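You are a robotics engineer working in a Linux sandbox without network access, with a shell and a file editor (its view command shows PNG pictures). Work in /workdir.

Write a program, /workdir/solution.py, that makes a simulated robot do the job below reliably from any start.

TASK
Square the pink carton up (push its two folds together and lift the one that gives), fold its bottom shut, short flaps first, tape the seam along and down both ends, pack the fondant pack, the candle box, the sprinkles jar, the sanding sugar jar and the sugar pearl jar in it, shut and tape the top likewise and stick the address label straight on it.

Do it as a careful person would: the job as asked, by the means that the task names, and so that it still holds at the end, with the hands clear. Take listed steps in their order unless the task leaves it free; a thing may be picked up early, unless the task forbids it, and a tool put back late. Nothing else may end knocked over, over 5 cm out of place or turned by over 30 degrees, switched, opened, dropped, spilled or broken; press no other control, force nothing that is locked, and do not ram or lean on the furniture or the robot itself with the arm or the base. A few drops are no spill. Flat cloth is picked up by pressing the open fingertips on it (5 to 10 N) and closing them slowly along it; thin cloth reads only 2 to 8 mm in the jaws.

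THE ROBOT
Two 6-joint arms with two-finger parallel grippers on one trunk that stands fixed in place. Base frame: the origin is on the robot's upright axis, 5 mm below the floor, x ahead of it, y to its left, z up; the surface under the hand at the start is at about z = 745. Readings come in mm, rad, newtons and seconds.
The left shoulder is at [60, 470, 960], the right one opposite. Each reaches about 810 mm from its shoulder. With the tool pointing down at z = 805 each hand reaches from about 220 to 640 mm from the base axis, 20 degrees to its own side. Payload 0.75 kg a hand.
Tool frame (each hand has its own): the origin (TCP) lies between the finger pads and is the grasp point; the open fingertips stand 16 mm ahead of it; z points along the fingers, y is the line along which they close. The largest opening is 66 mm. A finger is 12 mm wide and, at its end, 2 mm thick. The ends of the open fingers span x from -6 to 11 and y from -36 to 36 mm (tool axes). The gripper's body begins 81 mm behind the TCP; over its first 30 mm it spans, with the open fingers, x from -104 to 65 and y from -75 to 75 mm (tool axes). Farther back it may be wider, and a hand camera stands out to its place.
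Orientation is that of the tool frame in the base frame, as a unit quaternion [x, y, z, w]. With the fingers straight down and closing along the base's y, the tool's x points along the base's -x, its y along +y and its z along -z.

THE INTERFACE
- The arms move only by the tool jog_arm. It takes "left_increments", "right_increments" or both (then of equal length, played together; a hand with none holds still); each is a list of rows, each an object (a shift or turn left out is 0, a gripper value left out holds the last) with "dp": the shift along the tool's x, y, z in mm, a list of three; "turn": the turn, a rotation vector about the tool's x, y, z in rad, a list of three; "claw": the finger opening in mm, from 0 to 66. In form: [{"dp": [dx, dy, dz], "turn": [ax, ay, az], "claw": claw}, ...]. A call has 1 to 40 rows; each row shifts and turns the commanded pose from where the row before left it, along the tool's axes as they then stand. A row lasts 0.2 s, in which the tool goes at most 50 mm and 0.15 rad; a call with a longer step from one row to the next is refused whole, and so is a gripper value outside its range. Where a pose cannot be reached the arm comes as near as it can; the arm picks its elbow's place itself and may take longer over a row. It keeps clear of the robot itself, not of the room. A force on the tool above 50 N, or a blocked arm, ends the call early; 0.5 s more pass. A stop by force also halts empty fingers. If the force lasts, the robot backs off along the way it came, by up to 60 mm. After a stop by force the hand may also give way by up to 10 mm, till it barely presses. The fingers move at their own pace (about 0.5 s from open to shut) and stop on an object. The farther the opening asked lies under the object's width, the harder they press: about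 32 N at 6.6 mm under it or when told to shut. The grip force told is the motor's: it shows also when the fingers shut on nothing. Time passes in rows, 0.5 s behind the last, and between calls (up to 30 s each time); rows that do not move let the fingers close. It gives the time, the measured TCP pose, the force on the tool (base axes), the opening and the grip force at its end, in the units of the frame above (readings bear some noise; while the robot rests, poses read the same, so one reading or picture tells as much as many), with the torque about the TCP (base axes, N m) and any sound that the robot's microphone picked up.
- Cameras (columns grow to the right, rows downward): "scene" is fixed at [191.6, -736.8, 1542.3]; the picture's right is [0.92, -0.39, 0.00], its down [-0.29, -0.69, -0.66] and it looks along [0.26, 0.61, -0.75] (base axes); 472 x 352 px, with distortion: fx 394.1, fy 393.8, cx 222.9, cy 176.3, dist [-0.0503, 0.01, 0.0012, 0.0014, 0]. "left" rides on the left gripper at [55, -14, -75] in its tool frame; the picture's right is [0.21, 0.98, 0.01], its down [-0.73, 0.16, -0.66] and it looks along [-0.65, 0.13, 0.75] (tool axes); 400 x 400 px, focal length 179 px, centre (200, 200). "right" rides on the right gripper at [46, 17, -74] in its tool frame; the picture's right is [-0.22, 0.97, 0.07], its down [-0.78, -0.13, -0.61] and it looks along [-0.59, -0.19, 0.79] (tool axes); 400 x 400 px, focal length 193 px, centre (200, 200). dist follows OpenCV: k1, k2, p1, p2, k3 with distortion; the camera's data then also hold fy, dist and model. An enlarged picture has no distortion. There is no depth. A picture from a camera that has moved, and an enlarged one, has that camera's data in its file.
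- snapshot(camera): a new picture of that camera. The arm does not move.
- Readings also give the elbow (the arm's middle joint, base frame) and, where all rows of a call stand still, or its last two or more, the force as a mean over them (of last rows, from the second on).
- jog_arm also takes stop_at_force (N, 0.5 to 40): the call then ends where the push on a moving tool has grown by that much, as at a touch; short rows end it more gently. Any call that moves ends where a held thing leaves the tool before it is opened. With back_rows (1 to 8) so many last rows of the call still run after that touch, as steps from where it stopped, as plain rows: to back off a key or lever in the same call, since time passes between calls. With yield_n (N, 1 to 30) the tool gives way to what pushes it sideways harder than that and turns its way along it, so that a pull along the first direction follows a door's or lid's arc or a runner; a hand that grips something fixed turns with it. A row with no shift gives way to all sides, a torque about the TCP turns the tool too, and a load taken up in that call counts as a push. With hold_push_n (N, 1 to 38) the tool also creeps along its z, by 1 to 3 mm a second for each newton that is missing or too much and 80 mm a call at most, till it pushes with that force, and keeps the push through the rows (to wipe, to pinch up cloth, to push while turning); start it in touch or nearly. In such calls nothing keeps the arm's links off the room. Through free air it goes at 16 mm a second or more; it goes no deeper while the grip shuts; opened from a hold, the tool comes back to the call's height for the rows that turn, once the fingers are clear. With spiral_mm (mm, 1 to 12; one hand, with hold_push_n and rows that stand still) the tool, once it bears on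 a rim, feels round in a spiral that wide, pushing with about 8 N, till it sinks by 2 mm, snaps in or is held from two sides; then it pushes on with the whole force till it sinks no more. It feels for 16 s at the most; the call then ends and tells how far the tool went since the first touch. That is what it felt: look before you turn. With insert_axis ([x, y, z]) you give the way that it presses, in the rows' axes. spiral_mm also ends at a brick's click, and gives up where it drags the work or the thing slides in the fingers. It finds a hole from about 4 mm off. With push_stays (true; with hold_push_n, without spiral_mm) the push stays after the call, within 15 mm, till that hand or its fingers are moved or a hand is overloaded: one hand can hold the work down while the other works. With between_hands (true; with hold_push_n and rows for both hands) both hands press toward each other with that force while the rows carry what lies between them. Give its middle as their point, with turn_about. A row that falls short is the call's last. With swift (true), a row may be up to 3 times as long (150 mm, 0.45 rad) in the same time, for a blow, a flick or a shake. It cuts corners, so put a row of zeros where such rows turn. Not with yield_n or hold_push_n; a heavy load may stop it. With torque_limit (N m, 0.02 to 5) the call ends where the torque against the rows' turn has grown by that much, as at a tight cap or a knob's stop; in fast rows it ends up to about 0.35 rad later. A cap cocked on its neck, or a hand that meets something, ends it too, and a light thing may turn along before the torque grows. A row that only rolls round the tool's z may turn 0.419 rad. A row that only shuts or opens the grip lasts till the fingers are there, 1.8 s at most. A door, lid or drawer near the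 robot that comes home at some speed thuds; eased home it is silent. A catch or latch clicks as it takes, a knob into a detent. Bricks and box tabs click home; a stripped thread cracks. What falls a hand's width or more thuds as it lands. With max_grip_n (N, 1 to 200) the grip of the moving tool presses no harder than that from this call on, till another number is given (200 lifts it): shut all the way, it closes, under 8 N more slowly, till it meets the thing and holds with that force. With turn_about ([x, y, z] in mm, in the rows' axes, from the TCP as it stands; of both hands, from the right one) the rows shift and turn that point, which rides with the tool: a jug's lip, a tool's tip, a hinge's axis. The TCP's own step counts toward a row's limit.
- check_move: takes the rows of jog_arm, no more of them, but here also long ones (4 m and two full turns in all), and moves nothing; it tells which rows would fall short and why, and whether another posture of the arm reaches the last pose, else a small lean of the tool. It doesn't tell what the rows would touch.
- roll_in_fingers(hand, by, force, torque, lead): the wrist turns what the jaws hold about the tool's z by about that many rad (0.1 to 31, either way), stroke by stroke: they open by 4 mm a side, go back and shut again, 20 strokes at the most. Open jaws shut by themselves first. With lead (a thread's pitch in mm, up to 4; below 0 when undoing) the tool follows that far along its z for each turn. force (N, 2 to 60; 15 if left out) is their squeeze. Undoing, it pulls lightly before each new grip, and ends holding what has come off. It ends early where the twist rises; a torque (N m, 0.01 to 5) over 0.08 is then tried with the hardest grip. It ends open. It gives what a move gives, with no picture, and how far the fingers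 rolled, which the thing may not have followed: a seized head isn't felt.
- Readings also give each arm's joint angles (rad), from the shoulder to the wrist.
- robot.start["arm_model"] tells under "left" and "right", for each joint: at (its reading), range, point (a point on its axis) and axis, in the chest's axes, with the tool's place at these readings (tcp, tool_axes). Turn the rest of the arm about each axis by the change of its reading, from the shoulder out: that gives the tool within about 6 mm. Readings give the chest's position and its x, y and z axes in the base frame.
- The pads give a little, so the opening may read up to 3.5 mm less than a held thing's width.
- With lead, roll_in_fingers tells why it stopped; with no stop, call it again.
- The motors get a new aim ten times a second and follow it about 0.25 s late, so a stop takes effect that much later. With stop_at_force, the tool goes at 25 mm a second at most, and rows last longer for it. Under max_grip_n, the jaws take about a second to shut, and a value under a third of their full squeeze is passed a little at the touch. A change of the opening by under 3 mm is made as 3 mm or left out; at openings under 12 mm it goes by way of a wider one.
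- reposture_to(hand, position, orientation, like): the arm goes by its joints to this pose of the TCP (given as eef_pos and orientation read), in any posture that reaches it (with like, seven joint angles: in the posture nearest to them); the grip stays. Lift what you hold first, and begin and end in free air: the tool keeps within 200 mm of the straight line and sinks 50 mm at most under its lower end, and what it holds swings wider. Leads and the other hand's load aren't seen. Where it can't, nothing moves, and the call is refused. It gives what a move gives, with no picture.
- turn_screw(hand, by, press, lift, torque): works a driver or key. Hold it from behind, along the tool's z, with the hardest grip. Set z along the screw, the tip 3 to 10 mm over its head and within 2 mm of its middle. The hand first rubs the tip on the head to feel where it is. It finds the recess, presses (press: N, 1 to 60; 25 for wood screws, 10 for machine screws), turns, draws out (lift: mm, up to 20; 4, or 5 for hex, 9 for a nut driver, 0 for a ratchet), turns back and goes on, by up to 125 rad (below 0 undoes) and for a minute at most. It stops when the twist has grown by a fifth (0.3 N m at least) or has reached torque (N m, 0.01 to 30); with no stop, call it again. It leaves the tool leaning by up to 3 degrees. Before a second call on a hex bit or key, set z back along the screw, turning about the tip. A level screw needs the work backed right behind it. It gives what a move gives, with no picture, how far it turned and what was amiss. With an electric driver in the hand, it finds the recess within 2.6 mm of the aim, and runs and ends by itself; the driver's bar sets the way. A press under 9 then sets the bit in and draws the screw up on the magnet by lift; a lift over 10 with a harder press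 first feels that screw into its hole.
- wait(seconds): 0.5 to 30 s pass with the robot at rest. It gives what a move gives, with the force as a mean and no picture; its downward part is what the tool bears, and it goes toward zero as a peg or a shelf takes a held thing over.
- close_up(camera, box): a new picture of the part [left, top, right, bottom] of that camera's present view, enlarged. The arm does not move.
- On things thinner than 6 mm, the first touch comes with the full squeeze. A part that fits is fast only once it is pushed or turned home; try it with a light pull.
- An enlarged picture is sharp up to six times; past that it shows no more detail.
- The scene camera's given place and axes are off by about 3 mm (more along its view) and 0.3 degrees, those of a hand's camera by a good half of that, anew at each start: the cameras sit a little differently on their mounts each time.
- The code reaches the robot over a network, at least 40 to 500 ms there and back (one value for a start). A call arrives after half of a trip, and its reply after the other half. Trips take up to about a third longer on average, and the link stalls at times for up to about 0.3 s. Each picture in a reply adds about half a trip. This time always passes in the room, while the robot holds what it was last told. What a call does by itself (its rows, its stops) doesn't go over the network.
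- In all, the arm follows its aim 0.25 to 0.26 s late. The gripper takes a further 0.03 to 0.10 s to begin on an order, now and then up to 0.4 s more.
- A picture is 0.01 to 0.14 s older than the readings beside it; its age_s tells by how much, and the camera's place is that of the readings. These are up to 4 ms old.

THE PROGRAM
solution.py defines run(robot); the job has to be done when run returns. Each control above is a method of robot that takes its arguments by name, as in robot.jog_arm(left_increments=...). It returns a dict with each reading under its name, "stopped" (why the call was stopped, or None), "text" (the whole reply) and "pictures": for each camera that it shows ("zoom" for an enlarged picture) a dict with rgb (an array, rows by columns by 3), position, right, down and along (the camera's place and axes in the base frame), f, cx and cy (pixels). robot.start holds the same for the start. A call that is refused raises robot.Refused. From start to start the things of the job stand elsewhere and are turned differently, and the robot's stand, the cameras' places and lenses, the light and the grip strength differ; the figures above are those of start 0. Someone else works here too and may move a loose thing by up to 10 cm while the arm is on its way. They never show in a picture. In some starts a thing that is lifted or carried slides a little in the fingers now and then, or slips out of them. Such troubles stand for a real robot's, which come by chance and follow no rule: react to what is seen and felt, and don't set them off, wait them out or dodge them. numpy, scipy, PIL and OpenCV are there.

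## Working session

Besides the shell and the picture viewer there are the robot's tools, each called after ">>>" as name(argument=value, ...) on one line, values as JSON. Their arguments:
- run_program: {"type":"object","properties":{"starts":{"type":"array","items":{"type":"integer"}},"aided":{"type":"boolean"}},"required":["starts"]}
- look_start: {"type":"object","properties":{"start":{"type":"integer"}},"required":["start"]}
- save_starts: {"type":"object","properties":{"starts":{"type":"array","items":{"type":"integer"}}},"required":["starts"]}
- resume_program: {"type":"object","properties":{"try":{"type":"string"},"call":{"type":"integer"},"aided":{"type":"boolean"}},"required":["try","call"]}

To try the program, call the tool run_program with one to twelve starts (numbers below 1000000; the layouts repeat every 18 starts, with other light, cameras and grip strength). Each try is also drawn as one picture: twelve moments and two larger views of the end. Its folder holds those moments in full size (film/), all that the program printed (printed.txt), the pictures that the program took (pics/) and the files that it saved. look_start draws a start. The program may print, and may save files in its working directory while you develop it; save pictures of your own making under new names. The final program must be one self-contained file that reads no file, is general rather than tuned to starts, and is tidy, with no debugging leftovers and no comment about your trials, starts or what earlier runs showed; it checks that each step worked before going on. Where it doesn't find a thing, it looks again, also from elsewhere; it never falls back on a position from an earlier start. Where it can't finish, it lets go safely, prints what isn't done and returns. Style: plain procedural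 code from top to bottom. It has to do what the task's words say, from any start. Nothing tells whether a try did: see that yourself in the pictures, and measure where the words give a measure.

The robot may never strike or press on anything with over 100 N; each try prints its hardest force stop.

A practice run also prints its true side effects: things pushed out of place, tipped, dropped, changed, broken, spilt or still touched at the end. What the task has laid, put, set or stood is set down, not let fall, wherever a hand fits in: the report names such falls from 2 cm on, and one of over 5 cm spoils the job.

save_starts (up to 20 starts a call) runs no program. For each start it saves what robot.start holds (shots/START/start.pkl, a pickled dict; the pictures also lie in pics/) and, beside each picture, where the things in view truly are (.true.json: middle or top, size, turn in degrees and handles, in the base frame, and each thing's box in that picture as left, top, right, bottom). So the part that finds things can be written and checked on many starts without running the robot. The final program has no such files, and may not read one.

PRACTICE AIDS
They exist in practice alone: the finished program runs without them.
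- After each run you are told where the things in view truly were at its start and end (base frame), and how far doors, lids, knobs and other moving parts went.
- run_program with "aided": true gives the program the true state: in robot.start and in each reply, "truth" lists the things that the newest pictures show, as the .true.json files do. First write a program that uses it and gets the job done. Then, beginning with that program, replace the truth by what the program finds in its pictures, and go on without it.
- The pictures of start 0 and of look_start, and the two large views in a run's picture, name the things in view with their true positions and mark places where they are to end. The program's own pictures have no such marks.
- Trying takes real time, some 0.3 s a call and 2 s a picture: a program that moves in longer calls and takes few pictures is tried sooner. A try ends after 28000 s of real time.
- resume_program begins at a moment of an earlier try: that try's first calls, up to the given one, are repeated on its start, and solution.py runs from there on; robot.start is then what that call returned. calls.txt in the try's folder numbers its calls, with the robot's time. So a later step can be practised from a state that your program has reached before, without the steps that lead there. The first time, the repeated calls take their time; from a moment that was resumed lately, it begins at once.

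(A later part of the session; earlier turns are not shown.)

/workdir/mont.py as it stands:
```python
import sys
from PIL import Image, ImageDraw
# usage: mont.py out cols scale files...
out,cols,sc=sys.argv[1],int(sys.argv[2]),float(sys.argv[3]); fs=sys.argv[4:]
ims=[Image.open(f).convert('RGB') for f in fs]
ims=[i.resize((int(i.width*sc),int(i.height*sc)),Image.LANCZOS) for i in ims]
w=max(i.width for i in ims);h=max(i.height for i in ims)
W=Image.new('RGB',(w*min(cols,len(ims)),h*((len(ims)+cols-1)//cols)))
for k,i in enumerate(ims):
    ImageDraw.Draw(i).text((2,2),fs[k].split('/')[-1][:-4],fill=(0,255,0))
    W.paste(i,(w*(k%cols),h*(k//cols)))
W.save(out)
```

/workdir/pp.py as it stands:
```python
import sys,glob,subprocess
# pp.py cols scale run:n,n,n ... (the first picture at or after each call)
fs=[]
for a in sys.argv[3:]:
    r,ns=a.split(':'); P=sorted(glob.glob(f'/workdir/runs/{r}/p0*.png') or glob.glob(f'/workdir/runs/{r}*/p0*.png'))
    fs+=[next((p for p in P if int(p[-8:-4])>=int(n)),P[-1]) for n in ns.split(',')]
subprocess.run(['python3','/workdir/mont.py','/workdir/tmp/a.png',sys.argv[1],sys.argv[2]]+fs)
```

```bash
cd /workdir && cat src/tape.py src/goods.py
```

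```text
# ---------------------------------------------------------------- the tape gun

GUN_TILT = spin(vec(0, 1, 0), 20)
ROLLER = vec(-192, -32, -8) @ GUN_TILT           # in the tool frame
GUN_AXES = GUN_TILT.T @ np.diag([-1.0, 1, -1])
GUN_POINTS = ROLLER + np.vstack([lattice((-154, -46, 3), (6, 114, 3), (-28, 28, 2)), lattice((0, 14, 2), (-14, 14, 2), (-28, 28, 2))]) @ GUN_AXES.T


def gun_ways(swing, lift=0):
    """Way points that roll the gun, which lies on its side, up onto its roller; it is shifted and turned by `swing`."""
    handle, u = vec(*S["seen"]["gun"][:2], S["table"] + 29), heading(S["seen"]["gun"][2])
    v, ways = np.cross(UP, u), []
    R, p, foot = aim(-UP, x=-u) @ GUN_TILT, handle + 45 * u - 6 * UP, handle + 232 * u - 40 * v - 29 * UP
    for t in np.linspace(0, 1, 5):
        Q = spin(UP, swing[2] * t) @ spin(v, 20 * t) @ spin(u, 70 * t)
        ways.append(way(vec(*p[:2] + swing[:2] * t, S["table"] + (Q @ (p - foot))[2] + lift * t), Q @ R))
    return ways


def best_swing():
    """The least shift and turn with which the arm gets the gun up, clear of the other things."""
    swings, others = [], [S["things"]["leaflet"], PLATFORM, block(S["work"], spin(UP, S["yaw"]), (230, 170, 360))]
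    for swing in lattice((-100, 100, 5), (-50, 150, 5), (-90, 30, 9)):
        ways = gun_ways(swing)
        rollers = np.array([w["p"] + w["R"] @ ROLLER for w in ways])
        if on_table(rollers).min() > min(on_table(rollers)[0] - 5, 25) and reaches("right", raised(ways[0], 100), *ways, raised(ways[-1], 170)):
            room = min(gaps(np.vstack([hand_points(w["p"], w["R"], 20), w["p"] + GUN_POINTS @ w["R"].T]), others).min() for w in ways)
            swings.append((5 * min(room, 35) - np.linalg.norm(rollers[-1] - rollers[0]) - 0.3 * abs(swing[2]), swing))
    if not swings:
        raise Failed("the tape gun is out of reach")
    log('swing', *max(swings, key=lambda s: s[0]))
    return max(swings, key=lambda s: s[0])[1]


def take_gun():
    for _ in range(5):
        before, S["swing"] = S["seen"]["gun"], best_swing()
        ways = gun_ways(S["swing"])
        travel(right=onto("right", dict(raised(ways[0], 100), claw=60), *ways))
        look_for("gun", "right")
        if np.abs(S["seen"]["gun"] - before).max() < 12:
            ways = gun_ways(S["swing"])
            travel(right=dict(raised(ways[0], 50), claw=45))
            move(right=[ways[0], way(claw=0), way()], speed=80, max_grip_n=200)
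            rep('gun', 'right')
            if 12 < opening("right") < 28:
                move(right=ways[1:] + [raised(ways[-1], 170)], speed=100)
            if 12 < opening("right") < 28:
                return
            let_go("right", 50)
    raise Failed("the tape gun could not be taken")


def return_gun():
    ways = gun_ways(S["swing"], 12)[::-1]
    travel(right=onto("right", raised(ways[0], 170), *ways))
    move(right=ways + [way(claw=45), way(), raised(ways[-1], 120)], speed=100)


def gun_at(box, s, z, lean, ahead=0, up=0):
    """A way point with the gun's roller at s along the seam and z over it, and its handle leaning toward the robot."""
    C, a, m = box
    R, push = spin(m, -lean) @ np.column_stack([-UP, a, -m]) @ GUN_AXES.T, ahead * a + up * UP
    return way(C + s * a - (3 if s > 120 and z < 10 else 8) * m + z * UP - R @ ROLLER, R, push=np.r_[push, np.cross(R @ ROLLER / 1000, push)])


def choose_work_place(height):
    """Where the carton of that height is to stand: as far ahead as the leaflet leaves room for the gun, up to a limit."""
    leaflet = S["things"]["leaflet"]
    for x in range(415, 344, -5):
        S["work"], S["yaw"] = vec(max(x, S["edge"] + 147), WORK_Y, S["table"]), np.interp(x, (345, 385), (-9, -15))
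        far = gun_at((S["work"] + height * UP, heading(S["yaw"]), heading(S["yaw"] + 90)), 142, -60, -7)
        if ((leaflet["centre"] - far["p"] - GUN_POINTS @ far["R"].T) @ leaflet["axes"][:, 0]).min() > -10:
            return


def tape_wall(box, s, lean, heights):
    """Roll along an end wall in short steps, while the left hand pushes the other way.

    The gun twists in the fingers, so the wrist turns on till it bears enough or the tape is heard to run off."""
    def roll(z, share, twist):
        point = gun_at(box, s, z, lean, -3 * np.sign(s) * share, -share)
        point["push"][3:] += np.sign(s) * twist * box[2]
        move(right=point, left=pushing(way(), 2.5 * np.sign(s) * share * box[1] - 12 * UP), speed=30)
        _LOG.write('tw %.2f w %.1f ' % (twist, opening('right'))); rp(box)
        return "rip" in S["heard"], 1.0 + np.sign(s) * moment("right") @ pose("right")[1][:, 2]

    twist, pieces = 0, roll(heights[0], 0.4, 0)[0]
    for z in heights:
        ran, lack = roll(z, 1, twist)
        while not ran and lack > 0.04 and twist < 2.5:
            twist += lack + 0.06
            ran, lack = roll(z, 1, twist)
        pieces += ran
    if not pieces:
        raise Failed("the tape did not stick to the carton's end")


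def roll_tape(box):
    """Lay the tape up the far end, along the seam and down the near end, and cut it there."""
    C, a, m = box
    far, top, near, cut = [[gun_at(box, *place) for place in places] for places in (
        ((144, -31, -7), (128, 2, -7), (130, 36, -5)),
        ((100, 40, 0), (94, 28, 0), (93, 14, 0, 0, -6), (80, 14, 0, -1, -8), (40, 14, 0, -1, -9)),
        ((-95, 14, 10, -1, -9), (-112, 15, 20, -1, -2), (-138, 14, 35, -1), (-142, 0, 52, -1), (-135, -13, 58, 0, -1)),
        ((-125, -44, 52, 2, -1), (-126, -48, 42, 2, -2), (-130, -48, 30, 2, -2), (-180, -20, 30), (-190, 60, 0)))]
    hold = pushing(way(), -12 * UP)
    travel(right=[onto("right", raised(far[0], 30 * UP - 130 * m), *far, *top, *near, *cut), raised(far[0], -30 * m)])
    travel(right=far[0], speed=60)
    rp(box); mark('pre')
    tape_wall(box, 125, -7, (-33, -22, -11, 2))
    move(left=hold, right=far[1:], speed=40)
    for _ in range(4):
        if pose("right")[0][2] < far[-1]["p"][2] - 5:
            travel(right=far[-1], speed=40)
    rp(box)
    move(right=top, speed=40); rp(box)
    if "rip" not in S["heard"]:
        raise Failed("the tape did not stick to the seam")
    anchor = on_flap(box, "left", 90, 28, hooked(spin(UP, -70) @ a), -30, 1, 12, 66, 1)
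    lift_left_hand()
    travel(left=[onto("left", raised(anchor, 60 * UP + 25 * m), anchor), raised(anchor, 12)])
    move(left=[raised(anchor, 0), anchor], speed=60); rp(box); mark('anchor')
    move(right=near, speed=50); rp(box)
    tape_wall(box, -125, 57, (-13, -22, -31, -40))
    move(left=hold, right=cut, speed=50); rp(box)
    travel(left=[way(), raised(anchor, 30 * UP + 15 * m), raised(anchor, 90 * UP + 100 * m)], right=[way(), way(), raised(cut[-1], 50 * a - 150 * m)]); mark('cut')


# ---------------------------------------------------------------- the goods

GRIP_FORCE = {"fondant pack": 5, "candle box": 6, "red jar": 15, "blue jar": 15, "white jar": 15}
TILTS = (0, -20, 20, -35, 35, -45, 45)
PLACES = {"fondant pack": (0, -8), "candle box": (0, -8), "red jar": (64, -34), "blue jar": (64, 36), "white jar": (-64, 0)}


def carton_blocks(box, folds):
    """The carton's body and its upper flaps, which are folded in by the angles given."""
    C, a, m = box
    height = C[2] - S["table"]
    blocks = [block(C - height / 2 * UP, np.column_stack([a, m, UP]), (226, 156, height))]
    for flap, angle in folds.items():
        out, side, hinge, length = flap_hinge(box, flap)
        ray = spin(np.cross(out, UP), angle) @ UP
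        blocks.append(block(hinge + 37.5 * ray, np.column_stack([side, ray, np.cross(side, ray)]), (length, 75, 12)))
    return blocks


def grip_point(thing):
    return thing["centre"] + (thing["size"][2] / 2 - (5 if thing["round"] else 1)) * UP


def best_grip(hand, thing, others, tilts):
    """The clearest way for a hand to take a thing from above, as its merit and the tool's axes."""
    p, grips = grip_point(thing), [(-1000, None)]
    for yaw in range(0, 360, 15) if thing["round"] else (0, 22, -22, 180, 202, 158):
        for tilt in tilts:
            R = aim(-UP, x=spin(UP, yaw) @ thing["axes"][:, 0]) @ spin(vec(0, 1, 0), tilt)
            if reaches(hand, way(p - 80 * R[:, 2], R), way(p, R), way(p + 60 * UP, R)):
                room = gaps(np.vstack([hand_points(p - back * R[:, 2], R, 66) for back in (0, 30, 60)]), others).min()
                grips.append((min(room, 25) - 0.15 * abs(tilt) - 0.2 * max(stretch(hand, p, R) - 570, 0)
                              - abs(posture(hand, way(p, R))[5]) - 12 * (yaw % 15 > 0), R))
    return max(grips, key=lambda grip: grip[0])


def aloft(hand, p, R, height):
    """A way point above p, drawn in toward the shoulder as far as the arm needs."""
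    p, inward = vec(p[0], p[1], max(p[2], S["table"] + height)), unit(vec(60 - p[0], 470 * SIDE[hand] - p[1], 0))
    while stretch(hand, p, R) > 585:
        p = p + 5 * inward
    return way(p, R)


def holds(hand, thing):
    return abs(opening(hand) - thing["size"][1]) < 11


def pick(hand, name, tilts):
    """Look at a thing from close above, take it and lift it. Gives the tool's axes, or None if that did not work."""
    thing = S["things"][name]
    p, R = grip_point(thing), best_grip(hand, thing, obstacles(name), tilts)[1]
    if R is None:
        raise Failed(f"the {name} is out of reach")
    over = way(p - 80 * R[:, 2], R, 66)
    travel(**{hand: [aloft(hand, *aimed(hand), 210), onto(hand, dict(aloft(hand, over["p"], R, 210), claw=66), over), over]})
    look_for(name, hand)
    turned = 0 if thing["round"] else wrap(bearing(S["things"][name]["axes"][:, 0]) - bearing(thing["axes"][:, 0]), 180)
    thing, R = S["things"][name], spin(UP, turned) @ R
    if np.linalg.norm(grip_point(thing) - p) > 12 or abs(turned) > 10:
        return None
    p = grip_point(thing)
    travel(**{hand: way(p - 40 * R[:, 2], R)})
    move(**{hand: [way(p), way()]}, speed=90)
    move(**{hand: [way(claw=0)] + [way()] * 4}, max_grip_n=GRIP_FORCE[name])
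    rep('grip ' + name, hand)
    if holds(hand, thing):
        move(**{hand: way(p + 50 * UP)}, speed=120)
    if holds(hand, thing):
        note(name, np.r_[p[:2], bearing(R[:, 1]) + 90, S["seen"][name][3:]])
        return R
    let_go(hand, 66)
    return None


def let_go(hand, claw):
    p, R = aimed(hand)
    move(**{hand: [way(claw=claw), way(), way(p - 50 * R[:, 2]), aloft(hand, p - 50 * R[:, 2], R, 210)]}, speed=120, max_grip_n=200)


def put(hand, name, p, R, height):
    """Carry a thing to p and set it down. Tells whether it was still in the fingers there."""
    above = way(p + 50 * UP, R)
    travel(**{hand: [aloft(hand, *aimed(hand), height), onto(hand, aloft(hand, p, R, height), above), above]})
    arrived = holds(hand, S["things"][name])
    if arrived:
        move(**{hand: [way(p), way()]}, speed=60)
    rep('put', hand)
    if arrived and pose(hand)[0][2] > p[2] + 12:
        raise Failed(f"the {name} does not go down into its place")
    let_go(hand, min(S["things"][name]["size"][1] + 10, 66))
    return arrived


def ease(name):
    """How well each hand can take a thing where it stands."""
    return {hand: best_grip(hand, S["things"][name], obstacles(name), TILTS)[0] for hand in HANDS}


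def shift(name, spots):
    """Take a thing to the best of the spots: each is a place on the table, its merit and the turns allowed there."""
    grips = ease(name)
    hand, other = HANDS if grips["left"] > min(grips["right"], 0) else HANDS[::-1]
    stand_back([other])
    R = pick(hand, name, TILTS)
    if R is not None:
        thing, others, ways = S["things"][name], obstacles(name), []
        body = lattice((-0.5, 0.5, 4), (-0.5, 0.5, 3), (0, 0.5, 2)) * thing["size"] @ thing["axes"].T
        for spot, merit, yaws in sorted(spots, key=lambda spot: -spot[1]):
            if ways and merit + 24 < max(w[0] for w in ways):
                break
            centre = vec(spot[0], spot[1], thing["centre"][2])
            p = grip_point(dict(thing, centre=centre))
            for yaw in yaws:
                turned = yaw - bearing(thing["axes"][:, 0])
                Q = spin(UP, turned)
                if reaches(hand, way(p - 50 * Q @ R[:, 2], Q @ R), way(p + 50 * UP, Q @ R), way(p, Q @ R)):
                    room = gaps(np.vstack([centre + body @ Q.T] + [hand_points(p + up * UP, Q @ R, 60) for up in (0, 40)]), others).min()
                    ways.append((min(room, 25, 8 * room - 21) + merit - abs(posture(hand, way(p, Q @ R))[5]), p, turned))
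        merit, p, turned = max(ways, key=lambda w: w[0], default=(0, grip_point(thing), 0))
        log('shift', name, hand, round(merit), p)
        if put(hand, name, p + UP, spin(UP, turned) @ R, thing["size"][2] + (175 if "height" in S else 95)):
            note(name, np.r_[p[:2], S["seen"][name][2] + turned, S["seen"][name][3:]])
        else:
            look_for(name, hand)
    stand_back([hand])


def free_spots(name, zones):
    """Spots on the left of the table, the better the farther they lie from the zones."""
    half, height = S["things"][name]["size"][[0, 2]] * (0.5, 1)
    places = lattice((200, 640, 19), (0, 440, 19), (S["table"] + min(height, 60), 0, 1))
    places = places[(on_table(places) > half + 10) & (gaps(places, obstacles(name)) > half + 8)]
    merits = (0.2 * np.minimum(gaps(places, zones + [handover_zone()]), 70) - 60 * (gaps(places, zones) < half + 8)
              - 0.02 * np.linalg.norm(places[:, :2] - (330, 200), axis=1))
    return [(place, merit, range(0, 360, 30)) for place, merit in zip(places, merits)]


def clear(zones, but=None):
    """Take the goods that stand in the zones to the side."""
    for _ in range(10):
        names = [name for name in GRIP_FORCE if name in S["things"] and name != but and gaps(footprint(S["things"][name]), zones).min() < 0]
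        if not names:
            return
        name = max(names, key=lambda name: max(ease(name).values()))
        shift(name, free_spots(name, zones))
    raise Failed("no room could be made on the table")


def handover_zone():
    """Where the left hand sets the goods down for the right one."""
    return block(S["work"] + (-75, 185, 0), spin(UP, -15), (120, 100, 200))


def hand_over(name):
    """Bring a thing to where the right hand can take it from straight above."""
    thing, zones = S["things"][name], [handover_zone()]
    if max(ease(name).values()) < 3:
        zones.append(dict(thing, size=thing["size"] + (40, 110, 0)))
    clear(zones, name)
    places = zones[0]["centre"] + lattice((-40, 40, 5), (-30, 15, 4), (thing["size"][2] / 2, 0, 1)) @ zones[0]["axes"].T
    yaws = S["yaw"] + 90 + np.arange(0, 360, 30 if thing["round"] else 180)
    merits = [best_grip("right", dict(thing, centre=place, axes=spin(UP, yaws[0])), obstacles(name), (0,))[0] for place in places]
    shift(name, [(place, 2 * min(merit, 18) + 0.3 * min(inside, 90), yaws) for place, merit, inside in zip(places, merits, on_table(places))
                 if inside > 28 and stretch("right", place + thing["size"][2] / 2 * UP, aim(-UP, x=heading(0))) < 584] + free_spots(name, [thing]))


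def pack():
    floor = 8
    for name in GRIP_FORCE:
        for _ in range(8):
            box = C, a, m = set_carton(18, 60)
            S["carton blocks"] = carton_blocks(box, dict(zip(FLAPS, S["standing"][4:])))
            stand_back(["left"])
            if best_grip("right", S["things"][name], obstacles(name), (0,))[0] < 6:
                hand_over(name)
            elif pick("right", name, (0,)) is not None:
                thing = S["things"][name]
                p = C + PLACES[name][0] * a + PLACES[name][1] * m
                p[2] = grip_point(thing)[2] + (8 if thing["round"] else floor)
                if put("right", name, p, aim(-UP, x=-m), thing["size"][2] + 180):
                    break
                look_for(name, "right")
        else:
            raise Failed(f"the {name} could not be packed")
        floor += S["things"].pop(name)["size"][2]
        mark(name.split()[0])
    S["carton blocks"] = []
    stand_back()
```

```bash
cd /workdir && cat src/see.py src/things.py
```

```text
# ---------------------------------------------------------------- pictures

def with_tints(view):
    """Add each pixel's brightness and its tint: red and blue against green, which shade hardly changes."""
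    smooth = cv2.GaussianBlur(view["rgb"].astype(np.float32), (0, 0), 0.7)
    level = np.log(smooth + 4)
    return dict(view, smooth=smooth, tint=level[..., ::2] - level[..., 1:2], light=smooth.max(2))


def as_view(camera, picture):
    """A picture with its camera's place; a hand's camera is noted by its place on the hand and the arm's joints."""
    view = dict(camera=camera, rgb=picture["rgb"], f=picture["f"], fy=picture.get("fy", picture["f"]),
                cx=picture["cx"] - 0.5, cy=picture["cy"] - 0.5, dist=picture.get("dist"))
    p, R = np.array(picture["position"], float), np.column_stack([picture[key] for key in ("right", "down", "along")])
    if camera in HANDS:
        tcp, axes = read_pose(camera)
        p, R, view["q"] = axes.T @ (p + S["base"][camera] - tcp), axes.T @ R, joints(camera) - S["offset"][camera]
    return placed(with_tints(dict(view, mount=(p, R))))


def placed(view):
    """The view with its camera put where the calibration says that it is."""
    camera = view["camera"]
    p, R = view["mount"][0] + S["mount"][camera][:3], rotmat(S["mount"][camera][3:]) @ view["mount"][1]
    if camera in HANDS:
        tcp, axes = arm_points(camera, view["q"] + S["offset"][camera])[2:]
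        p, R = tcp + axes @ p, axes @ R
    return dict(view, eye=p, axes=R)


def snap(camera):
    return as_view(camera, S["robot"].snapshot(camera=camera)["pictures"][camera])


def enlarged(view, p, half):
    """A new picture of the part of a view that shows what lies within `half` of the point p."""
    size = np.flip(view["light"].shape)
    reach = int(np.clip(half * view["f"] / np.linalg.norm(p - view["eye"]), 35, 150))
    u, v = np.clip(project(view, p), reach, size - reach).astype(int).tolist()
    return as_view(view["camera"], S["robot"].close_up(camera=view["camera"], box=[u - reach, v - reach, u + reach, v + reach])["pictures"]["zoom"])


def project(view, points):
    d = (points - view["eye"]) @ view["axes"]
    x, y = np.moveaxis(np.clip(d[..., :2] / np.maximum(d[..., 2:], 1), -20, 20), -1, 0)
    if view["dist"] is not None:
        k1, k2, p1, p2, k3 = view["dist"]
        r = np.minimum(x * x + y * y, 1.5)
        gain = 1 + r * (k1 + r * (k2 + r * k3))
        x, y = x * gain + 2 * p1 * x * y + p2 * (r + 2 * x * x), y * gain + p1 * (r + 2 * y * y) + 2 * p2 * x * y
    return np.stack([view["cx"] + view["f"] * x, view["cy"] + view["fy"] * y], -1)


def sample(image, pixels):
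    """The image's values at a table of pixel places, NaN outside it."""
    return cv2.remap(np.asarray(image, np.float32), pixels.astype(np.float32), None, cv2.INTER_LINEAR,
                     borderValue=(np.nan,) * 4)


def looking(p, target, roll):
    """A way point from which a hand's camera sees the target in the part of its picture that the fingers leave free."""
    line = target - p
    return way(p, aim(line, x=spin(line, roll) @ vec(-1, 0, -1)) @ spin(vec(0, 1, 0), 18), 66)


def likeness(view, tint, spread):
    """For each pixel, how like its tint is to the one given: from 0 to 1."""
    return np.exp(-0.5 * (((view["tint"] - tint) / spread) ** 2).sum(2)).astype(np.float32)


def swollen(mask, pixels):
    return cv2.dilate(mask.astype(np.uint8), np.ones((2 * pixels + 1,) * 2, np.uint8)) > 0


def blackish(view):
    """Where the picture shows broad, nearly black things such as the robot itself."""
    return swollen(~swollen(view["light"] > 88, 4), 7)


def pink(view, shade=0.0):
    """How pink each pixel is; card that stands in its own shade looks redder by `shade`."""
    return np.where(blackish(view), np.nan, likeness(view, S["pink"][view["camera"]] + (shade, 0), (0.12 + shade, 0.08)))


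# ---------------------------------------------------------------- fitting shapes to pictures

def rims(faces):
    """Points along the edges of four-cornered faces."""
    t = np.linspace(0.06, 0.94, 8)[:, None]
    return faces[:, :, None] * (1 - t) + np.roll(faces, -1, 1)[:, :, None] * t


def covered(view, faces):
    """The pixels that the faces cover."""
    mask = np.zeros(view["light"].shape, np.uint8)
    for ring in project(view, np.concatenate([faces[:, :, None], rims(faces)], 2)):
        cv2.fillPoly(mask, [np.round(ring.reshape(-1, 2) * 8).astype(np.int32)], 1, shift=3)
    return mask


def outline(view, faces, shown, reach):
    """Seek the faces' outline in the map `shown`, up to `reach` pixels from where it is expected.

    Gives which of the points along the edges were found, where, and the outline's normals there."""
    pixels = project(view, rims(faces))
    along = np.gradient(pixels, axis=2)
    normal = along[..., ::-1] * (1, -1) / np.maximum(np.linalg.norm(along, axis=-1, keepdims=True), 1e-6)
    inward = project(view, 0.95 * rims(faces) + 0.05 * faces.mean(1)[:, None, None]) - pixels
    normal = (normal * np.where((normal * inward).sum(-1, keepdims=True) > 0, -1, 1)).reshape(-1, 1, 2)
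    pixels = pixels.reshape(-1, 1, 2)
    free = sample(covered(view, faces), pixels + normal * vec(2.5, 4)[:, None]).sum(1) < 0.3
    side = int(4 + reach * 0.6)
    steps = 0.5 * np.arange(-2 * reach - side, 2 * reach + side + 1)
    profile = sample(shown, pixels + normal * steps[:, None])
    means = np.lib.stride_tricks.sliding_window_view(profile, side, 1).mean(2)
    drop = np.nan_to_num(means[:, :-side - 1] - means[:, side + 1:])
    best = (drop * (1 - 0.3 * (steps[side:-side] / reach) ** 2)).argmax(1)
    found = np.flatnonzero(free & (drop[np.arange(len(best)), best] > 0.5))
    if not len(found):
        return found, np.zeros((0, 2)), np.zeros((0, 2))
    at, normal = pixels[found] + normal[found] * steps[side + best[found], None, None], normal[found]
    for _ in range(2):
        colours = np.nan_to_num(sample(view["smooth"], at + normal * np.linspace(-3, 3, 13)[:, None])) + 1
        inside, outside = colours[:, :2].mean(1), colours[:, -2:].mean(1)
        own = inside - outside * ((inside * outside).sum(1) / (outside * outside).sum(1))[:, None]
        share = np.einsum("nkc,nc->nk", colours[:, 2:-2], own) / ((own * own).sum(1, keepdims=True) + 1)
        at = at + normal * 0.5 * (np.clip(share, 0, 1) - 0.5).sum(1)[:, None, None]
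    return found, at[:, 0], normal[:, 0]


def fit(scene, x, spread, maps, reaches):
    """Adjust the numbers x till the outlines of scene(x), a list of views and faces, lie on those in the maps.

    `spread` tells how far each number may be off at first. Gives the numbers, how far they may still be off, and for
    each view how many points agree."""
    first, spread = np.array(x, float), np.array(spread, float)
    change = np.zeros(len(first))
    for reach in reaches:
        edges = [outline(view, faces, shown, reach) for (view, faces), shown in zip(scene(first + spread * change), maps)]

        def misses(trial):
            return [((project(view, rims(faces).reshape(-1, 3)[found]) - at) * normal).sum(1)
                    for (view, faces), (found, at, normal) in zip(scene(first + spread * trial), edges)]

        miss, step = np.concatenate(misses(change)), np.zeros(len(first))
        J = np.column_stack([(np.concatenate(misses(change + nudge)) - miss) / 1e-3 for nudge in 1e-3 * np.eye(len(first))])
        for scale in reach * vec(1, 0.5, 0.3, 0.25, 0.25):
            weight = 1 / (scale ** 2 + (miss + J @ step) ** 2) / 3
            certainty = J.T @ (weight[:, None] * J) + np.eye(len(first))
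            step = -np.linalg.solve(certainty, J.T @ (weight * miss) + change)
        change += step
    S["edges"] = edges, misses(change)
    return (first + spread * change, spread * np.sqrt(np.diag(np.linalg.inv(certainty))),
            np.array([(np.abs(miss) < 1.5).sum() for miss in misses(change)]))


# ---------------------------------------------------------------- finding the things on the table

# The colour, shape, usual size and spread of the size of each thing.
KINDS = {"leaflet": ("white", "sheet", (40, 420, 2), (0.01, 0.01, 0.01)),
         "label": ("white", "sheet", (114, 76, 74.5), (0.01, 0.01, 1)), "gun": ("blue", "gun", (128, 20, 43.5), (0.01, 0.01, 0.01)),
         "fondant pack": ("green", "box", (76, 45, 32), (5, 4, 3)), "candle box": ("yellow", "box", (79, 42, 25), (5, 4, 3)),
         "red jar": ("red", "jar", (45, 45, 69), (3, 0.01, 6)), "blue jar": ("blue", "jar", (45, 45, 69), (3, 0.01, 6)),
         "white jar": ("white", "jar", (45, 45, 69), (3, 0.01, 6))}


def closed(mask):
    return cv2.morphologyEx(np.uint8(mask), cv2.MORPH_CLOSE, np.ones((5, 5)))


def hulls(mask):
    filled = mask.copy()
    for patch in cv2.findContours(closed(mask), cv2.RETR_LIST, cv2.CHAIN_APPROX_SIMPLE)[0]:
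        cv2.fillConvexPoly(filled, cv2.convexHull(patch), 1)
    return filled


def coloured(view, colour):
    """Where a picture shows a colour, with the white print on a pack. The carton's pink tells the camera's colour cast."""
    cast = S["pink"][view["camera"]] - (0.32, 0.06)
    red, blue = np.moveaxis(view["tint"] - cast, -1, 0)
    wood = S["wood"][view["camera"]] - cast
    masks = {"red": (red > 0.62) & (blue > -0.3), "blue": blue - red > 0.4, "green": (red < -0.1) & (blue < -0.1),
             "yellow": (np.abs(red - 0.1) < 0.18) & (blue < min(wood[1] - 0.22, -0.6)),
             "white": (np.hypot(red, blue) < 0.12) & (view["light"] > 0.8 * S["bright"][view["camera"]])}
    mask, white = np.uint8(masks[colour] & (view["light"] > 55)), closed(masks["white"])
    if colour in ("green", "yellow"):
        count, labels = cv2.connectedComponents(white)
        within = np.bincount(labels.ravel(), hulls(mask).ravel(), count) / np.bincount(labels.ravel())
        mask = hulls(mask | swollen(white & (within[labels] > 0.2), 2 if view["camera"] in HANDS else 1))
    return np.float32(white if colour == "white" else mask)


def prisms(shape, length, width, height):
    """The parts of a thing that bear its colour: each one's outline from above, its foot and its top."""
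    square, circle = vec((1, 1), (-1, 1), (-1, -1), (1, -1)) / 2, 0.51 * np.array([heading(deg)[:2] for deg in range(0, 360, 30)])
    return {"sheet": [(square * (length, width), height - 0.2, height)], "box": [(square * (length, width), 0, height)],
            "jar": [(circle * length, height - 14, height)],
            "gun": [(square * (length, width) + (4, 0), 14.5, height), (circle * 75 + (132, 27), 54, 55)]}[shape]


def thing_faces(shape, x, y, yaw, *size):
    faces = []
    for ring, foot, top in prisms(shape, *size):
        low, high = np.insert(ring, 2, foot, 1), np.insert(ring, 2, top, 1)
        faces += [(low[i - 1], low[i], high[i], high[i - 1]) for i in range(len(ring))]
        faces += [(high[i], high[i + 1], high[-i - 2], high[-i - 1]) for i in range(len(ring) // 2 - 1)]
    return np.array(faces) @ spin(UP, yaw).T + (x, y, S["table"])


def note(name, numbers):
    """Keep a thing's place, turn and size, and the room that it takes."""
    numbers[2] = numbers[2] if name == "gun" else wrap(numbers[2], 180)
    numbers[4] = numbers[3] if "jar" in name else numbers[4]
    S["seen"][name] = numbers
    foot, axes, (length, width, height) = vec(*numbers[:2], S["table"]), spin(UP, numbers[2]), numbers[3:]
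    middle, size = {"leaflet": ((50, 0, 130), (10, 420, 297)), "label": ((14, 0, 37.5), (142, 120, 75)),
                    "gun": ((132, 27, 29), (112, 112, 58))}.get(name, ((0, 0, height / 2), (length + 1.5, width + 1.5, height)))
    S["things"][name] = block(foot + axes @ middle, axes @ spin(vec(0, 1, 0), 26 * (name == "leaflet")), size, "jar" in name or name == "gun")
    if name == "gun":
        S["things"]["handle"] = block(foot + 29 * UP, axes, (122, 22, 30))
        S["things"]["roller"] = block(foot + axes @ (195, -25, 29), axes, (105, 45, 58))


def seek(name, views, within=140):
    """Look for a thing in the views, so far from where it was last seen. Tells whether it was found."""
    colour, shape, size, spread = KINDS[name]
    last = S["seen"].get(name)
    if last is not None:
        size, spread = last[3:], (0.01, 0.01, 0.01)
    grid, maps = plan_grid(S["table"] + size[2] - 3), [coloured(view, colour) for view in views]
    plans = np.array([sample(np.where(blackish(view) & (shown == 0) & (name != "label"), np.nan, shown), project(view, grid))
                      for view, shown in zip(views, maps)])
    plan = np.float32(np.nansum(plans, 0) / (np.isfinite(plans).sum(0) + 0.2))
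    allowed = S["top"] & (last is None or np.linalg.norm(grid[..., :2] - last[:2], axis=2) < within)
    if colour == "white" and name != "leaflet":
        allowed &= gaps(grid, [S["things"]["leaflet"]]) > 25
    places = []
    for yaw in range(-90, {"jar": -89, "gun": 270}.get(shape, 90), 10):
        body = np.zeros((101, 101), np.uint8)
        for ring, _, _ in prisms(shape, *size):
            cv2.fillConvexPoly(body, np.int32(400 + 2 * ring @ spin(UP, yaw)[1::-1, :2].T), 1, shift=3)
        border = swollen(body, 4) & ~swollen(body, 1)
        score = allowed * cv2.filter2D(plan, -1, np.float32(body / body.sum() - border / border.sum()), borderType=cv2.BORDER_CONSTANT)
        places.append((score.max(), *grid.reshape(-1, 3)[score.argmax(), :2], yaw))
    score, *place = max(places)

    def scene(numbers):
        faces = thing_faces(shape, *numbers)
        return [(view, faces) for view in views]

    numbers, doubt, agree = fit(scene, np.r_[place, size], np.r_[8, 8, 0.01 if shape == "jar" else 8, spread], maps, (6, 4, 3, 2))
    S["dbg"] = score, doubt, agree
    seen_log(name, numbers, score, doubt, agree)
    if score < 0.12 or doubt[:2].max() > 4 + 9 * (name == "leaflet"):
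        return False
    note(name, numbers)
    return True


def look_for(name, hand):
    """Find a thing anew from where the hand is, or else from elsewhere."""
    views = [snap(hand), snap("scene")]
    if not seek(name, views):
        for x, y in ((300, 330), (420, 200), (300, 100)):
            place = vec(x, SIDE[hand] * y - 150 * (hand == "right"), S["table"])
            travel(**{hand: [aloft(hand, *aimed(hand), 250), onto(hand, looking(place + 330 * UP, place + (100, 0, 0), 0))]})
            views.append(snap(hand))
        if not seek(name, views[2:] + [snap("scene")], 2000):
            raise Failed(f"the {name} is not to be seen")
    elif KINDS[name][1] == "box":
        seek(name, [enlarged(views[0], S["things"][name]["centre"], 80)], 40)


def find_table(views):
    """Note the table's tint, and which points of the plan lie on the table."""
    grid, plans = plan_grid(S["table"]), []
    S["wood"], S["bright"] = {}, {}
    for camera in S["pink"]:
        own = [view for view in views if view["camera"] == camera]
        seen = np.vstack([sample(np.dstack([view["tint"], view["light"], pink(view)]), project(view, grid[45:110:2, 60:270:2])) for view in own])
        S["wood"][camera], S["bright"][camera] = np.median(seen[seen[..., 3] < 0.3][:, :2], 0), np.median(seen[seen[..., 3] > 0.7][:, 2])
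        plans += [sample(pink(view) + likeness(view, S["wood"][camera], (0.07, 0.12)), project(view, grid)) for view in own]
    bare = np.nansum(plans, 0) / (np.isfinite(plans).sum(0) + 0.5) > 0.45
    count, labels, stats, _ = cv2.connectedComponentsWithStats(swollen(~swollen(~bare, 3), 3).astype(np.uint8))
    top = np.zeros(bare.shape, np.uint8)
    cv2.fillConvexPoly(top, cv2.convexHull(cv2.findNonZero(np.uint8(labels == 1 + stats[1:, 4].argmax()))), 1)
    S["top"] = top > 0
    S["edge"] = grid[S["top"] & (np.abs(grid[..., 1] - WORK_Y) < 30)][:, 0].min()


def on_table(points):
    """How far the points lie inside the table's edge."""
    inside = 4 * cv2.distanceTransform(np.uint8(S["top"]), cv2.DIST_L2, 5)
    return np.nan_to_num(sample(inside, (points[None, :, 1::-1] - plan_grid(0)[0, 0, 1::-1]) / 4)[0])


def survey():
    views, S["flat"] = calibrate(look_round())
    for hand in HANDS:
        S["aim"][hand] = S["aim"][hand] + S["offset"][hand]
        S["command"][hand] = S["command"][hand][0] + S["base"][hand], S["command"][hand][1]
    find_table(views)
    S.update({"seen": {}, "things": {}, "carton blocks": []})
    for name in KINDS:
        if not seek(name, views):
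            raise Failed(f"the {name} is not to be seen")
    choose_work_place(175)
```

```bash
cd /workdir && cat src/dev.py tmp/ld.py
```

```text
# ================================================================ practice harness
import json, pickle, copy, os, time as _time
np.set_printoptions(precision=1,suppress=True,linewidth=200)
_LOG=open('log.txt','a')
def log(*a):
    print(*a,file=_LOG); _LOG.flush()
TR={}
class Dev:
    def __init__(s,robot,n=0):
        s.r=robot; s.n=n; s.start=robot.start; s.Refused=robot.Refused; s.take(robot.start); s.rec=open('rec.pkl','ab')
    def take(s,r):
        if r.get('truth'):
            for t in r['truth']: t['n']=s.n; TR[t['name'].replace('pink carton ','')]=t
    def __getattr__(s,name):
        f=getattr(s.r,name)
        def g(**k):
            r=f(**k); s.n+=1; s.take(r)
            d={a:b for a,b in r.items() if a not in('pictures',)}
            d['pics']={c:{a:b for a,b in p.items() if a!='rgb'} for c,p in r.get('pictures',{}).items()}
            for c,p in r.get('pictures',{}).items():
                cv2.imwrite(f'p{s.n:04d}.png',p['rgb'][:,:,::-1])
            pickle.dump((s.n,name,{a:b for a,b in k.items() if 'incre' not in a},d,copy.deepcopy({k:S.get(k) for k in('command','trim')+STATE})),s.rec); s.rec.flush()
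            extra=[l for l in r.get('text','').split('\n') if l and not l.startswith(('time','left_','right_','chest','left joints','right joints','stops so far'))]
            if extra and name not in('snapshot','close_up'): log(f'  [{s.n}]',' | '.join(extra)[:260])
            return r
        return g
def mark(tag):
    n=S['robot'].n
    pickle.dump((n,{k:v for k,v in S.items() if k!='robot'},TR),open(f'state_{tag}.pkl','wb'))
    log('MARK',tag,'call',n,'t',S['reading']['time'],_time.strftime('%H:%M:%S'))
def dev_begin(robot,run=None,tag=None):
    if run is None:
        begin(Dev(robot)); return
    import glob
    n,st,tr=pickle.load(open(glob.glob(f'/workdir/runs/{run:03d}_*/state_{tag}.pkl')[0],'rb'))
    TR.update(tr); S.update(st); S['robot']=Dev(robot,n)
    for k in STATE: S.setdefault(k,{h:np.zeros(6) for h in HANDS})
    if 'left_eef_pos' in robot.start: S['reading']=robot.start
def rep(tag='',hands=HANDS):
    s=f"[{S['robot'].n}] {tag} t={S['reading']['time']}"
    for h in ([hands] if isinstance(hands,str) else hands):
        s+=f" | {h[0]} p{pose(h)[0].astype(int)} e{(pose(h)[0]-aimed(h)[0]).round().astype(int)} F{force(h).astype(int)} M{(10*moment(h)).round().astype(int)} w{opening(h)}"
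    log(s)
def _proj(c,P):
    d=np.asarray(P,float)-c['position']; z=d@c['along']
    return np.array([c['cx']+c['f']*(d@c['right'])/z,c['cy']+c['f']*(d@c['down'])/z]),c['f']/z
def peek(P,half=220,tag=''):
    if 'devcam' not in S: S['devcam']={k:v for k,v in S['robot'].snapshot(camera='scene')['pictures']['scene'].items() if k!='rgb'}
    (u,v),k=_proj(S['devcam'],P); w=min(half*k,235); h=w*0.745
    u=np.clip(u,w,472-w); v=np.clip(v,h,352-h)
    S['robot'].close_up(camera='scene',box=[int(u-w),int(v-h),int(u+w),int(v+h)])
    tell(tag)
def tell(tag=''):
    n=S['robot'].n
    s=' '.join(f"{''.join(w[0] for w in k.split())}={t['now']:.0f}" for k,t in sorted(TR.items(),key=lambda e:e[0].split()[::-1]) if 'now' in t and t['n']==n)
    for k in ("pink carton",):
        t=TR.get(k)
        if t and t['n']==n: s+=f" {k[-6:]}:{np.array(t.get('centre',t.get('top'))).astype(int)} y{t['yaw']:.0f} t{t.get('tilt')}"
    log(f'[{n}] {tag} TRUE',s)
def dev_at(robot,run,n,tag):
    """resume at call n (a picture call, or one followed by another call) of a run"""
    import glob
    dev_begin(robot,run,tag); S['robot'].n=n
    for t in TR.values(): t['n']=min(t['n'],n-1)
    with open(glob.glob(f'/workdir/runs/{run:03d}_*/rec.pkl')[0],'rb') as f:
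        while True:
            r=pickle.load(f)
            if r[0]<=n and 'left_eef_pos' in r[3]: S['reading']=r[3]
            if r[0]==n+1: S.update(r[4]); break

OFF6={'left':np.radians([-1,.8,-.7,2.4,.7,-3.7]),'right':np.radians([-1.5,1.4,-1.5,2.7,2.9,4.7])}
def adopt(off=OFF6):
    S['offset']=off; S['aim']={h:joints_for(h,*S['command'][h],joints(h))+off[h] for h in HANDS}; S['lead']={h:np.zeros(6) for h in HANDS}; S['trim']={h:np.zeros(6) for h in HANDS}
def true_carton():
    """origin = centre of the front wall's inner face; axes a,b,n; wall angle"""
    n0=max(t['n'] for k,t in TR.items() if 'flap' in k or 'wall' in k); ts={k:t for k,t in TR.items() if t['n']==n0}
    th=next((t['now'] if k!='back wall' else 180-t['now'] for k,t in ts.items() if 'wall' in k),None)
    if th is None: th=TR['left wall']['now']
    d=vec(np.cos(np.radians(th)),0,np.sin(np.radians(th))); A=[];B=[]
    mid={'front':vec(0,0,0),'back':150*d,'left':vec(-110,0,0)+75*d,'right':vec(110,0,0)+75*d}; nn=vec(d[2],0,-d[0]); o={'front':-UP,'back':UP,'left':-nn,'right':nn}
    for k,t in ts.items():
        w=k.split()
        if w[-1]=='wall': A.append(mid[w[0]]+1.5*o[w[0]]); B.append(t['centre'])
        if k=='pink carton': A.append(-1.5*UP); B.append(t['centre'])
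        if w[-1]=='flap': A.append(mid[w[0]]+1.5*o[w[0]]+vec(0,(1 if w[1]=='top' else -1)*(47 if w[0] in HANDS else 50.5),0)); B.append(t['pivot'])
    A=np.array(A);B=np.array(B); R=Rotation.align_vectors(B-B.mean(0),A-A.mean(0))[0].as_matrix()
    return B.mean(0)-R@A.mean(0),R,th
def frame(end=-1):
    """middle of the long flaps' hinges at the upper end, seam direction (pointing right or ahead), and the direction across"""
    O,F,th=true_carton(); a=unit(F[:,0]*vec(1,1,0)); a*=np.sign(a@vec(1,-1,0))
    return O+F@vec(75*np.cos(np.radians(th)),50.5*np.sign(F[2,1]),75*np.sin(np.radians(th))),a,np.cross(UP,a)
def truth0(st):
    return {t['name'].replace('pink carton ',''):t for c in ('scene','left','right') for t in json.load(open(f'/workdir/shots/{st%18}/pics/000_{c}.true.json'))['things']}
def true_gun():
    """roller middle and gun axes in the right tool's frame"""
    g=TR['blue tape gun']; p,R=pose('right'); H=vec(*g['handles'][0]); G0=R@spin(vec(0,1,0),-10)@np.diag([-1.,1,-1])
    def f(r):
        G=rotmat(r)@G0
        return np.r_[H+G@vec(92.9,16.6,0)-g['centre'],wrap(bearing(G[:,0])-g['yaw'])*np.hypot(*G[:2,0]),np.degrees(np.arccos(G[2,2]))-g['tilt'],.5*(np.abs(G[2])@g['size']-np.diff(g['foot_top_z'])),r]
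    G=rotmat(least_squares(f,vec(.01,.01,0)).x)@G0
    return R.T@(H+S['gauge']+G@vec(232,-33.5,0)-p),R.T@G
def gunrep(C,a,m):
    P,G=true_gun(); p,R=pose('right'); log('   roller',np.array([a,m,UP])@(p+R@P-C),'in hand',(P-ROLLER).round(),np.degrees(rotvec(G@np.diag([-1.,1,-1]))),'lean %.1f'%np.degrees(np.arctan2((R@G)[:,0]@a,-(R@G)[2,0])),'skew %.1f cant %.1f'%(np.degrees((R@G)[:,2]@a),np.degrees((R@G)[2,2])))
def gauge():
    """shift from the true frame to the program's, by the flat carton"""
    O,F,th=true_carton(); S['gauge']=vec(*S['flat'][:2],S['table']+3)-O-75*F[:,0]; log('gauge',S['gauge'])
TN={'fondant pack':'fondant pack','candle box':'candle box','red jar':'sprinkles jar','blue jar':'sanding sugar jar','white jar':'sugar pearl jar','label':'address label','gun':'blue tape gun'}
def seen_log(k,n,score,doubt,agree):
    if 'gauge' not in S or TN.get(k) not in TR: return
    t=TR[TN[k]]; c=vec(*(t['handles'][0] if k=='gun' else t['centre']))+S['gauge']
    log(f"[{S['robot'].n}] seen {k}",n[:3].round(),'err',np.r_[n[:2]-c[:2],0 if 'jar' in k else wrap(n[2]-t['yaw']-90*(k=='label'),180)],f'sc {score:.2f}',doubt[:2],agree)
def carton_log(shape,n,views,inside,around,agree):
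    e=''
    try:
        O,F,th=true_carton(); c={'lying_faces':O,'standing_faces':frame()[0]}.get(shape.__name__,O+75*F[:,0])+S['gauge']
        e=np.r_[n[:2]-c[:2],wrap(n[2]-bearing(F[:,0]),180)],round(th)
    except Exception as x: pass
    log(f"[{S['robot'].n}] carton",n.round(),'err',*e,f'in {inside:.2f} out {around:.2f}',agree); tell() if len(n)>4 else 0
    pickle.dump((shape.__name__,n,S.get('height'),[{k:x for k,x in v.items() if k not in('smooth','tint','light')} for v in views],copy.deepcopy(TR)),open(f"v{S['robot'].n:04d}.pkl",'wb'))
    ims=[]
    for v in views:
        im=v['rgb'].copy()
        for ring in project(v,shape(*n)): cv2.polylines(im,[ring.round().astype(np.int32)],True,(0,255,0),1)
        ims.append(cv2.resize(im,(400,400)))
    cv2.imwrite(f"c{S['robot'].n:04d}.png",np.hstack(ims)[:,:,::-1])
def dev_from(robot,run,tag):
    """resume whichever try of the run(s) matches robot.start"""
    import glob
    best=[]
    for f in glob.glob(f'/workdir/runs/{run}*/state_{tag}.pkl'): best.append(pickle.load(open(f,'rb')))
    def far(b):
        if 'left_eef_pos' in robot.start: return sum(np.abs(np.subtract(b[1]['reading'][h+'_eef_pos'],robot.start[h+'_eef_pos'])).sum() for h in HANDS)
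        return 0
    if 'left_eef_pos' not in robot.start and len(best)>1: robot.start=robot.wait(seconds=.5); k=1
    else: k=0
    n,st,tr=min(best,key=far); TR.update(tr); S.update(st); S['robot']=Dev(robot,n+k)
    if 'left_eef_pos' in robot.start: S['reading']=robot.start
def tips():
    C,a,m=S['box']; log('   tips',*[f"{h[0]}{(np.array([a,m,UP])@(pose(h)[0]+pose(h)[1]@vec(0,(opening(h)/2+1)*(-1 if h=='left' else 1),16)-C)).round()} F{(np.array([a,m,UP])@force(h)).round()}" for h in HANDS])
def zoom(cam,P,half=40):
    v=snap(cam); u,w=project(v,P); k=half*v['f']/((P-v['eye'])@v['axes'][:,2]); k=max(k,20); u,w=np.clip([u,w],k,399-k)
    S['robot'].close_up(camera=cam,box=[int(u-k),int(w-k),int(u+k),int(w+k)]); log('zoom',S['robot'].n)
def rp(box):
    C,a,m=box; Mz=pose('right')[1][:,2]@moment('right'); peek(C,240)
    if 'blue tape gun' in TR and 'gauge' in S: C1,a1,m1=frame(); _LOG.write('Mz %.2f moved %s'%(Mz,(np.array([a,m])@(C1+S['gauge']-C)).round())); gunrep(C1+S['gauge'],a1,m1)
def far_view(C=None):
    C,a,m=frame() if C is None else C; P=C+113*a-25*UP
    ws=[looking(C+s*a+k*m+z*UP,P,r) for s,k,z in ((200,-130,40),(180,-130,40),(160,-130,30),(150,-130,30)) for r in (0,30,-30,60,-60,90,-90)]
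    travel(right=onto('right',next(w for w in ws if reaches('right',w)))); zoom('right',P,70)
import os,sys,glob; os.chdir('/tmp')
exec(open('/workdir/solution.py').read())
log=print
def load(run,tag):
    global D,REC
    D=glob.glob(f'/workdir/runs/{run}*')[0]; n,st,tr=pickle.load(open(f'{D}/state_{tag}.pkl','rb')); S.update(st); TR.clear(); TR.update(tr)
    S['robot']=type('R',(),{'n':n}); REC={}
    with open(D+'/rec.pkl','rb') as f:
        while True:
            try: r=pickle.load(f)
            except EOFError: break
            REC[r[0]]=r
def at(n):
    k=max(k for k in REC if k<=n and 'left_eef_pos' in REC[k][3]); S['reading']=REC[k][3]; S['robot'].n=n
    for k in sorted(REC):
        if k<=n:
            for t in REC[k][3].get('truth') or []: t['n']=k; TR[t['name'].replace('pink carton ','')]=t
def view(n):
    at(n); (c,p),=REC[n][3]['pics'].items()
    return as_view(c,dict(p,rgb=cv2.imread(f'{D}/p{n:04d}.png')[:,:,::-1].copy()))
```

```bash
cd /workdir && for r in 119 120 121; do d=$(ls -d runs/${r}_*); echo $d; cat $d/log.txt | cut -c1-220; ls $d/p*.png | tr '\n' ' '; echo; done
```

```text
runs/119_start3
198 [-25.3  -3.5  30.6] [  0.2 -11.7   0.2]
MARK g0 call 198 t 339.1 19:31:32
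203 [-26.6  -3.7  31.3] [ -0.6 -11.4   0. ]
MARK g1 call 203 t 342.3 19:31:37
runs/119_start3/p0195.png runs/119_start3/p0196.png runs/119_start3/p0197.png runs/119_start3/p0198.png runs/119_start3/p0200.png runs/119_start3/p0201.png runs/119_start3/p0202.png runs/119_start3/p0203.png 
runs/120_start11
195 [-16.8  -3.2  68.7] [-2.8 -0.2 -0. ]
MARK g0 call 195 t 336.6 19:37:08
200 [-16.3  -4.   66.4] [-1.4 -0.3  0.2]
MARK g1 call 200 t 340.0 19:37:13
runs/120_start11/p0192.png runs/120_start11/p0193.png runs/120_start11/p0194.png runs/120_start11/p0195.png runs/120_start11/p0197.png runs/120_start11/p0198.png runs/120_start11/p0199.png runs/120_start11/p0200.png 
runs/121_start12
166 [  4.4   0.1 -12.2] [  1.9 -28.   -0.1]
MARK g0 call 166 t 271.2 19:41:20
171 [  4.4   0.3 -11.8] [  1.7 -27.9  -0.2]
MARK g1 call 171 t 273.7 19:41:24
runs/121_start12/p0163.png runs/121_start12/p0164.png runs/121_start12/p0165.png runs/121_start12/p0166.png runs/121_start12/p0168.png runs/121_start12/p0169.png runs/121_start12/p0170.png runs/121_start12/p0171.png 
```

```bash
cd /workdir && python3 pp.py 4 0.9 119:195,196,198,200 120:192,193,195,197 121:163,164,166,168
```

```text
(no output)
```

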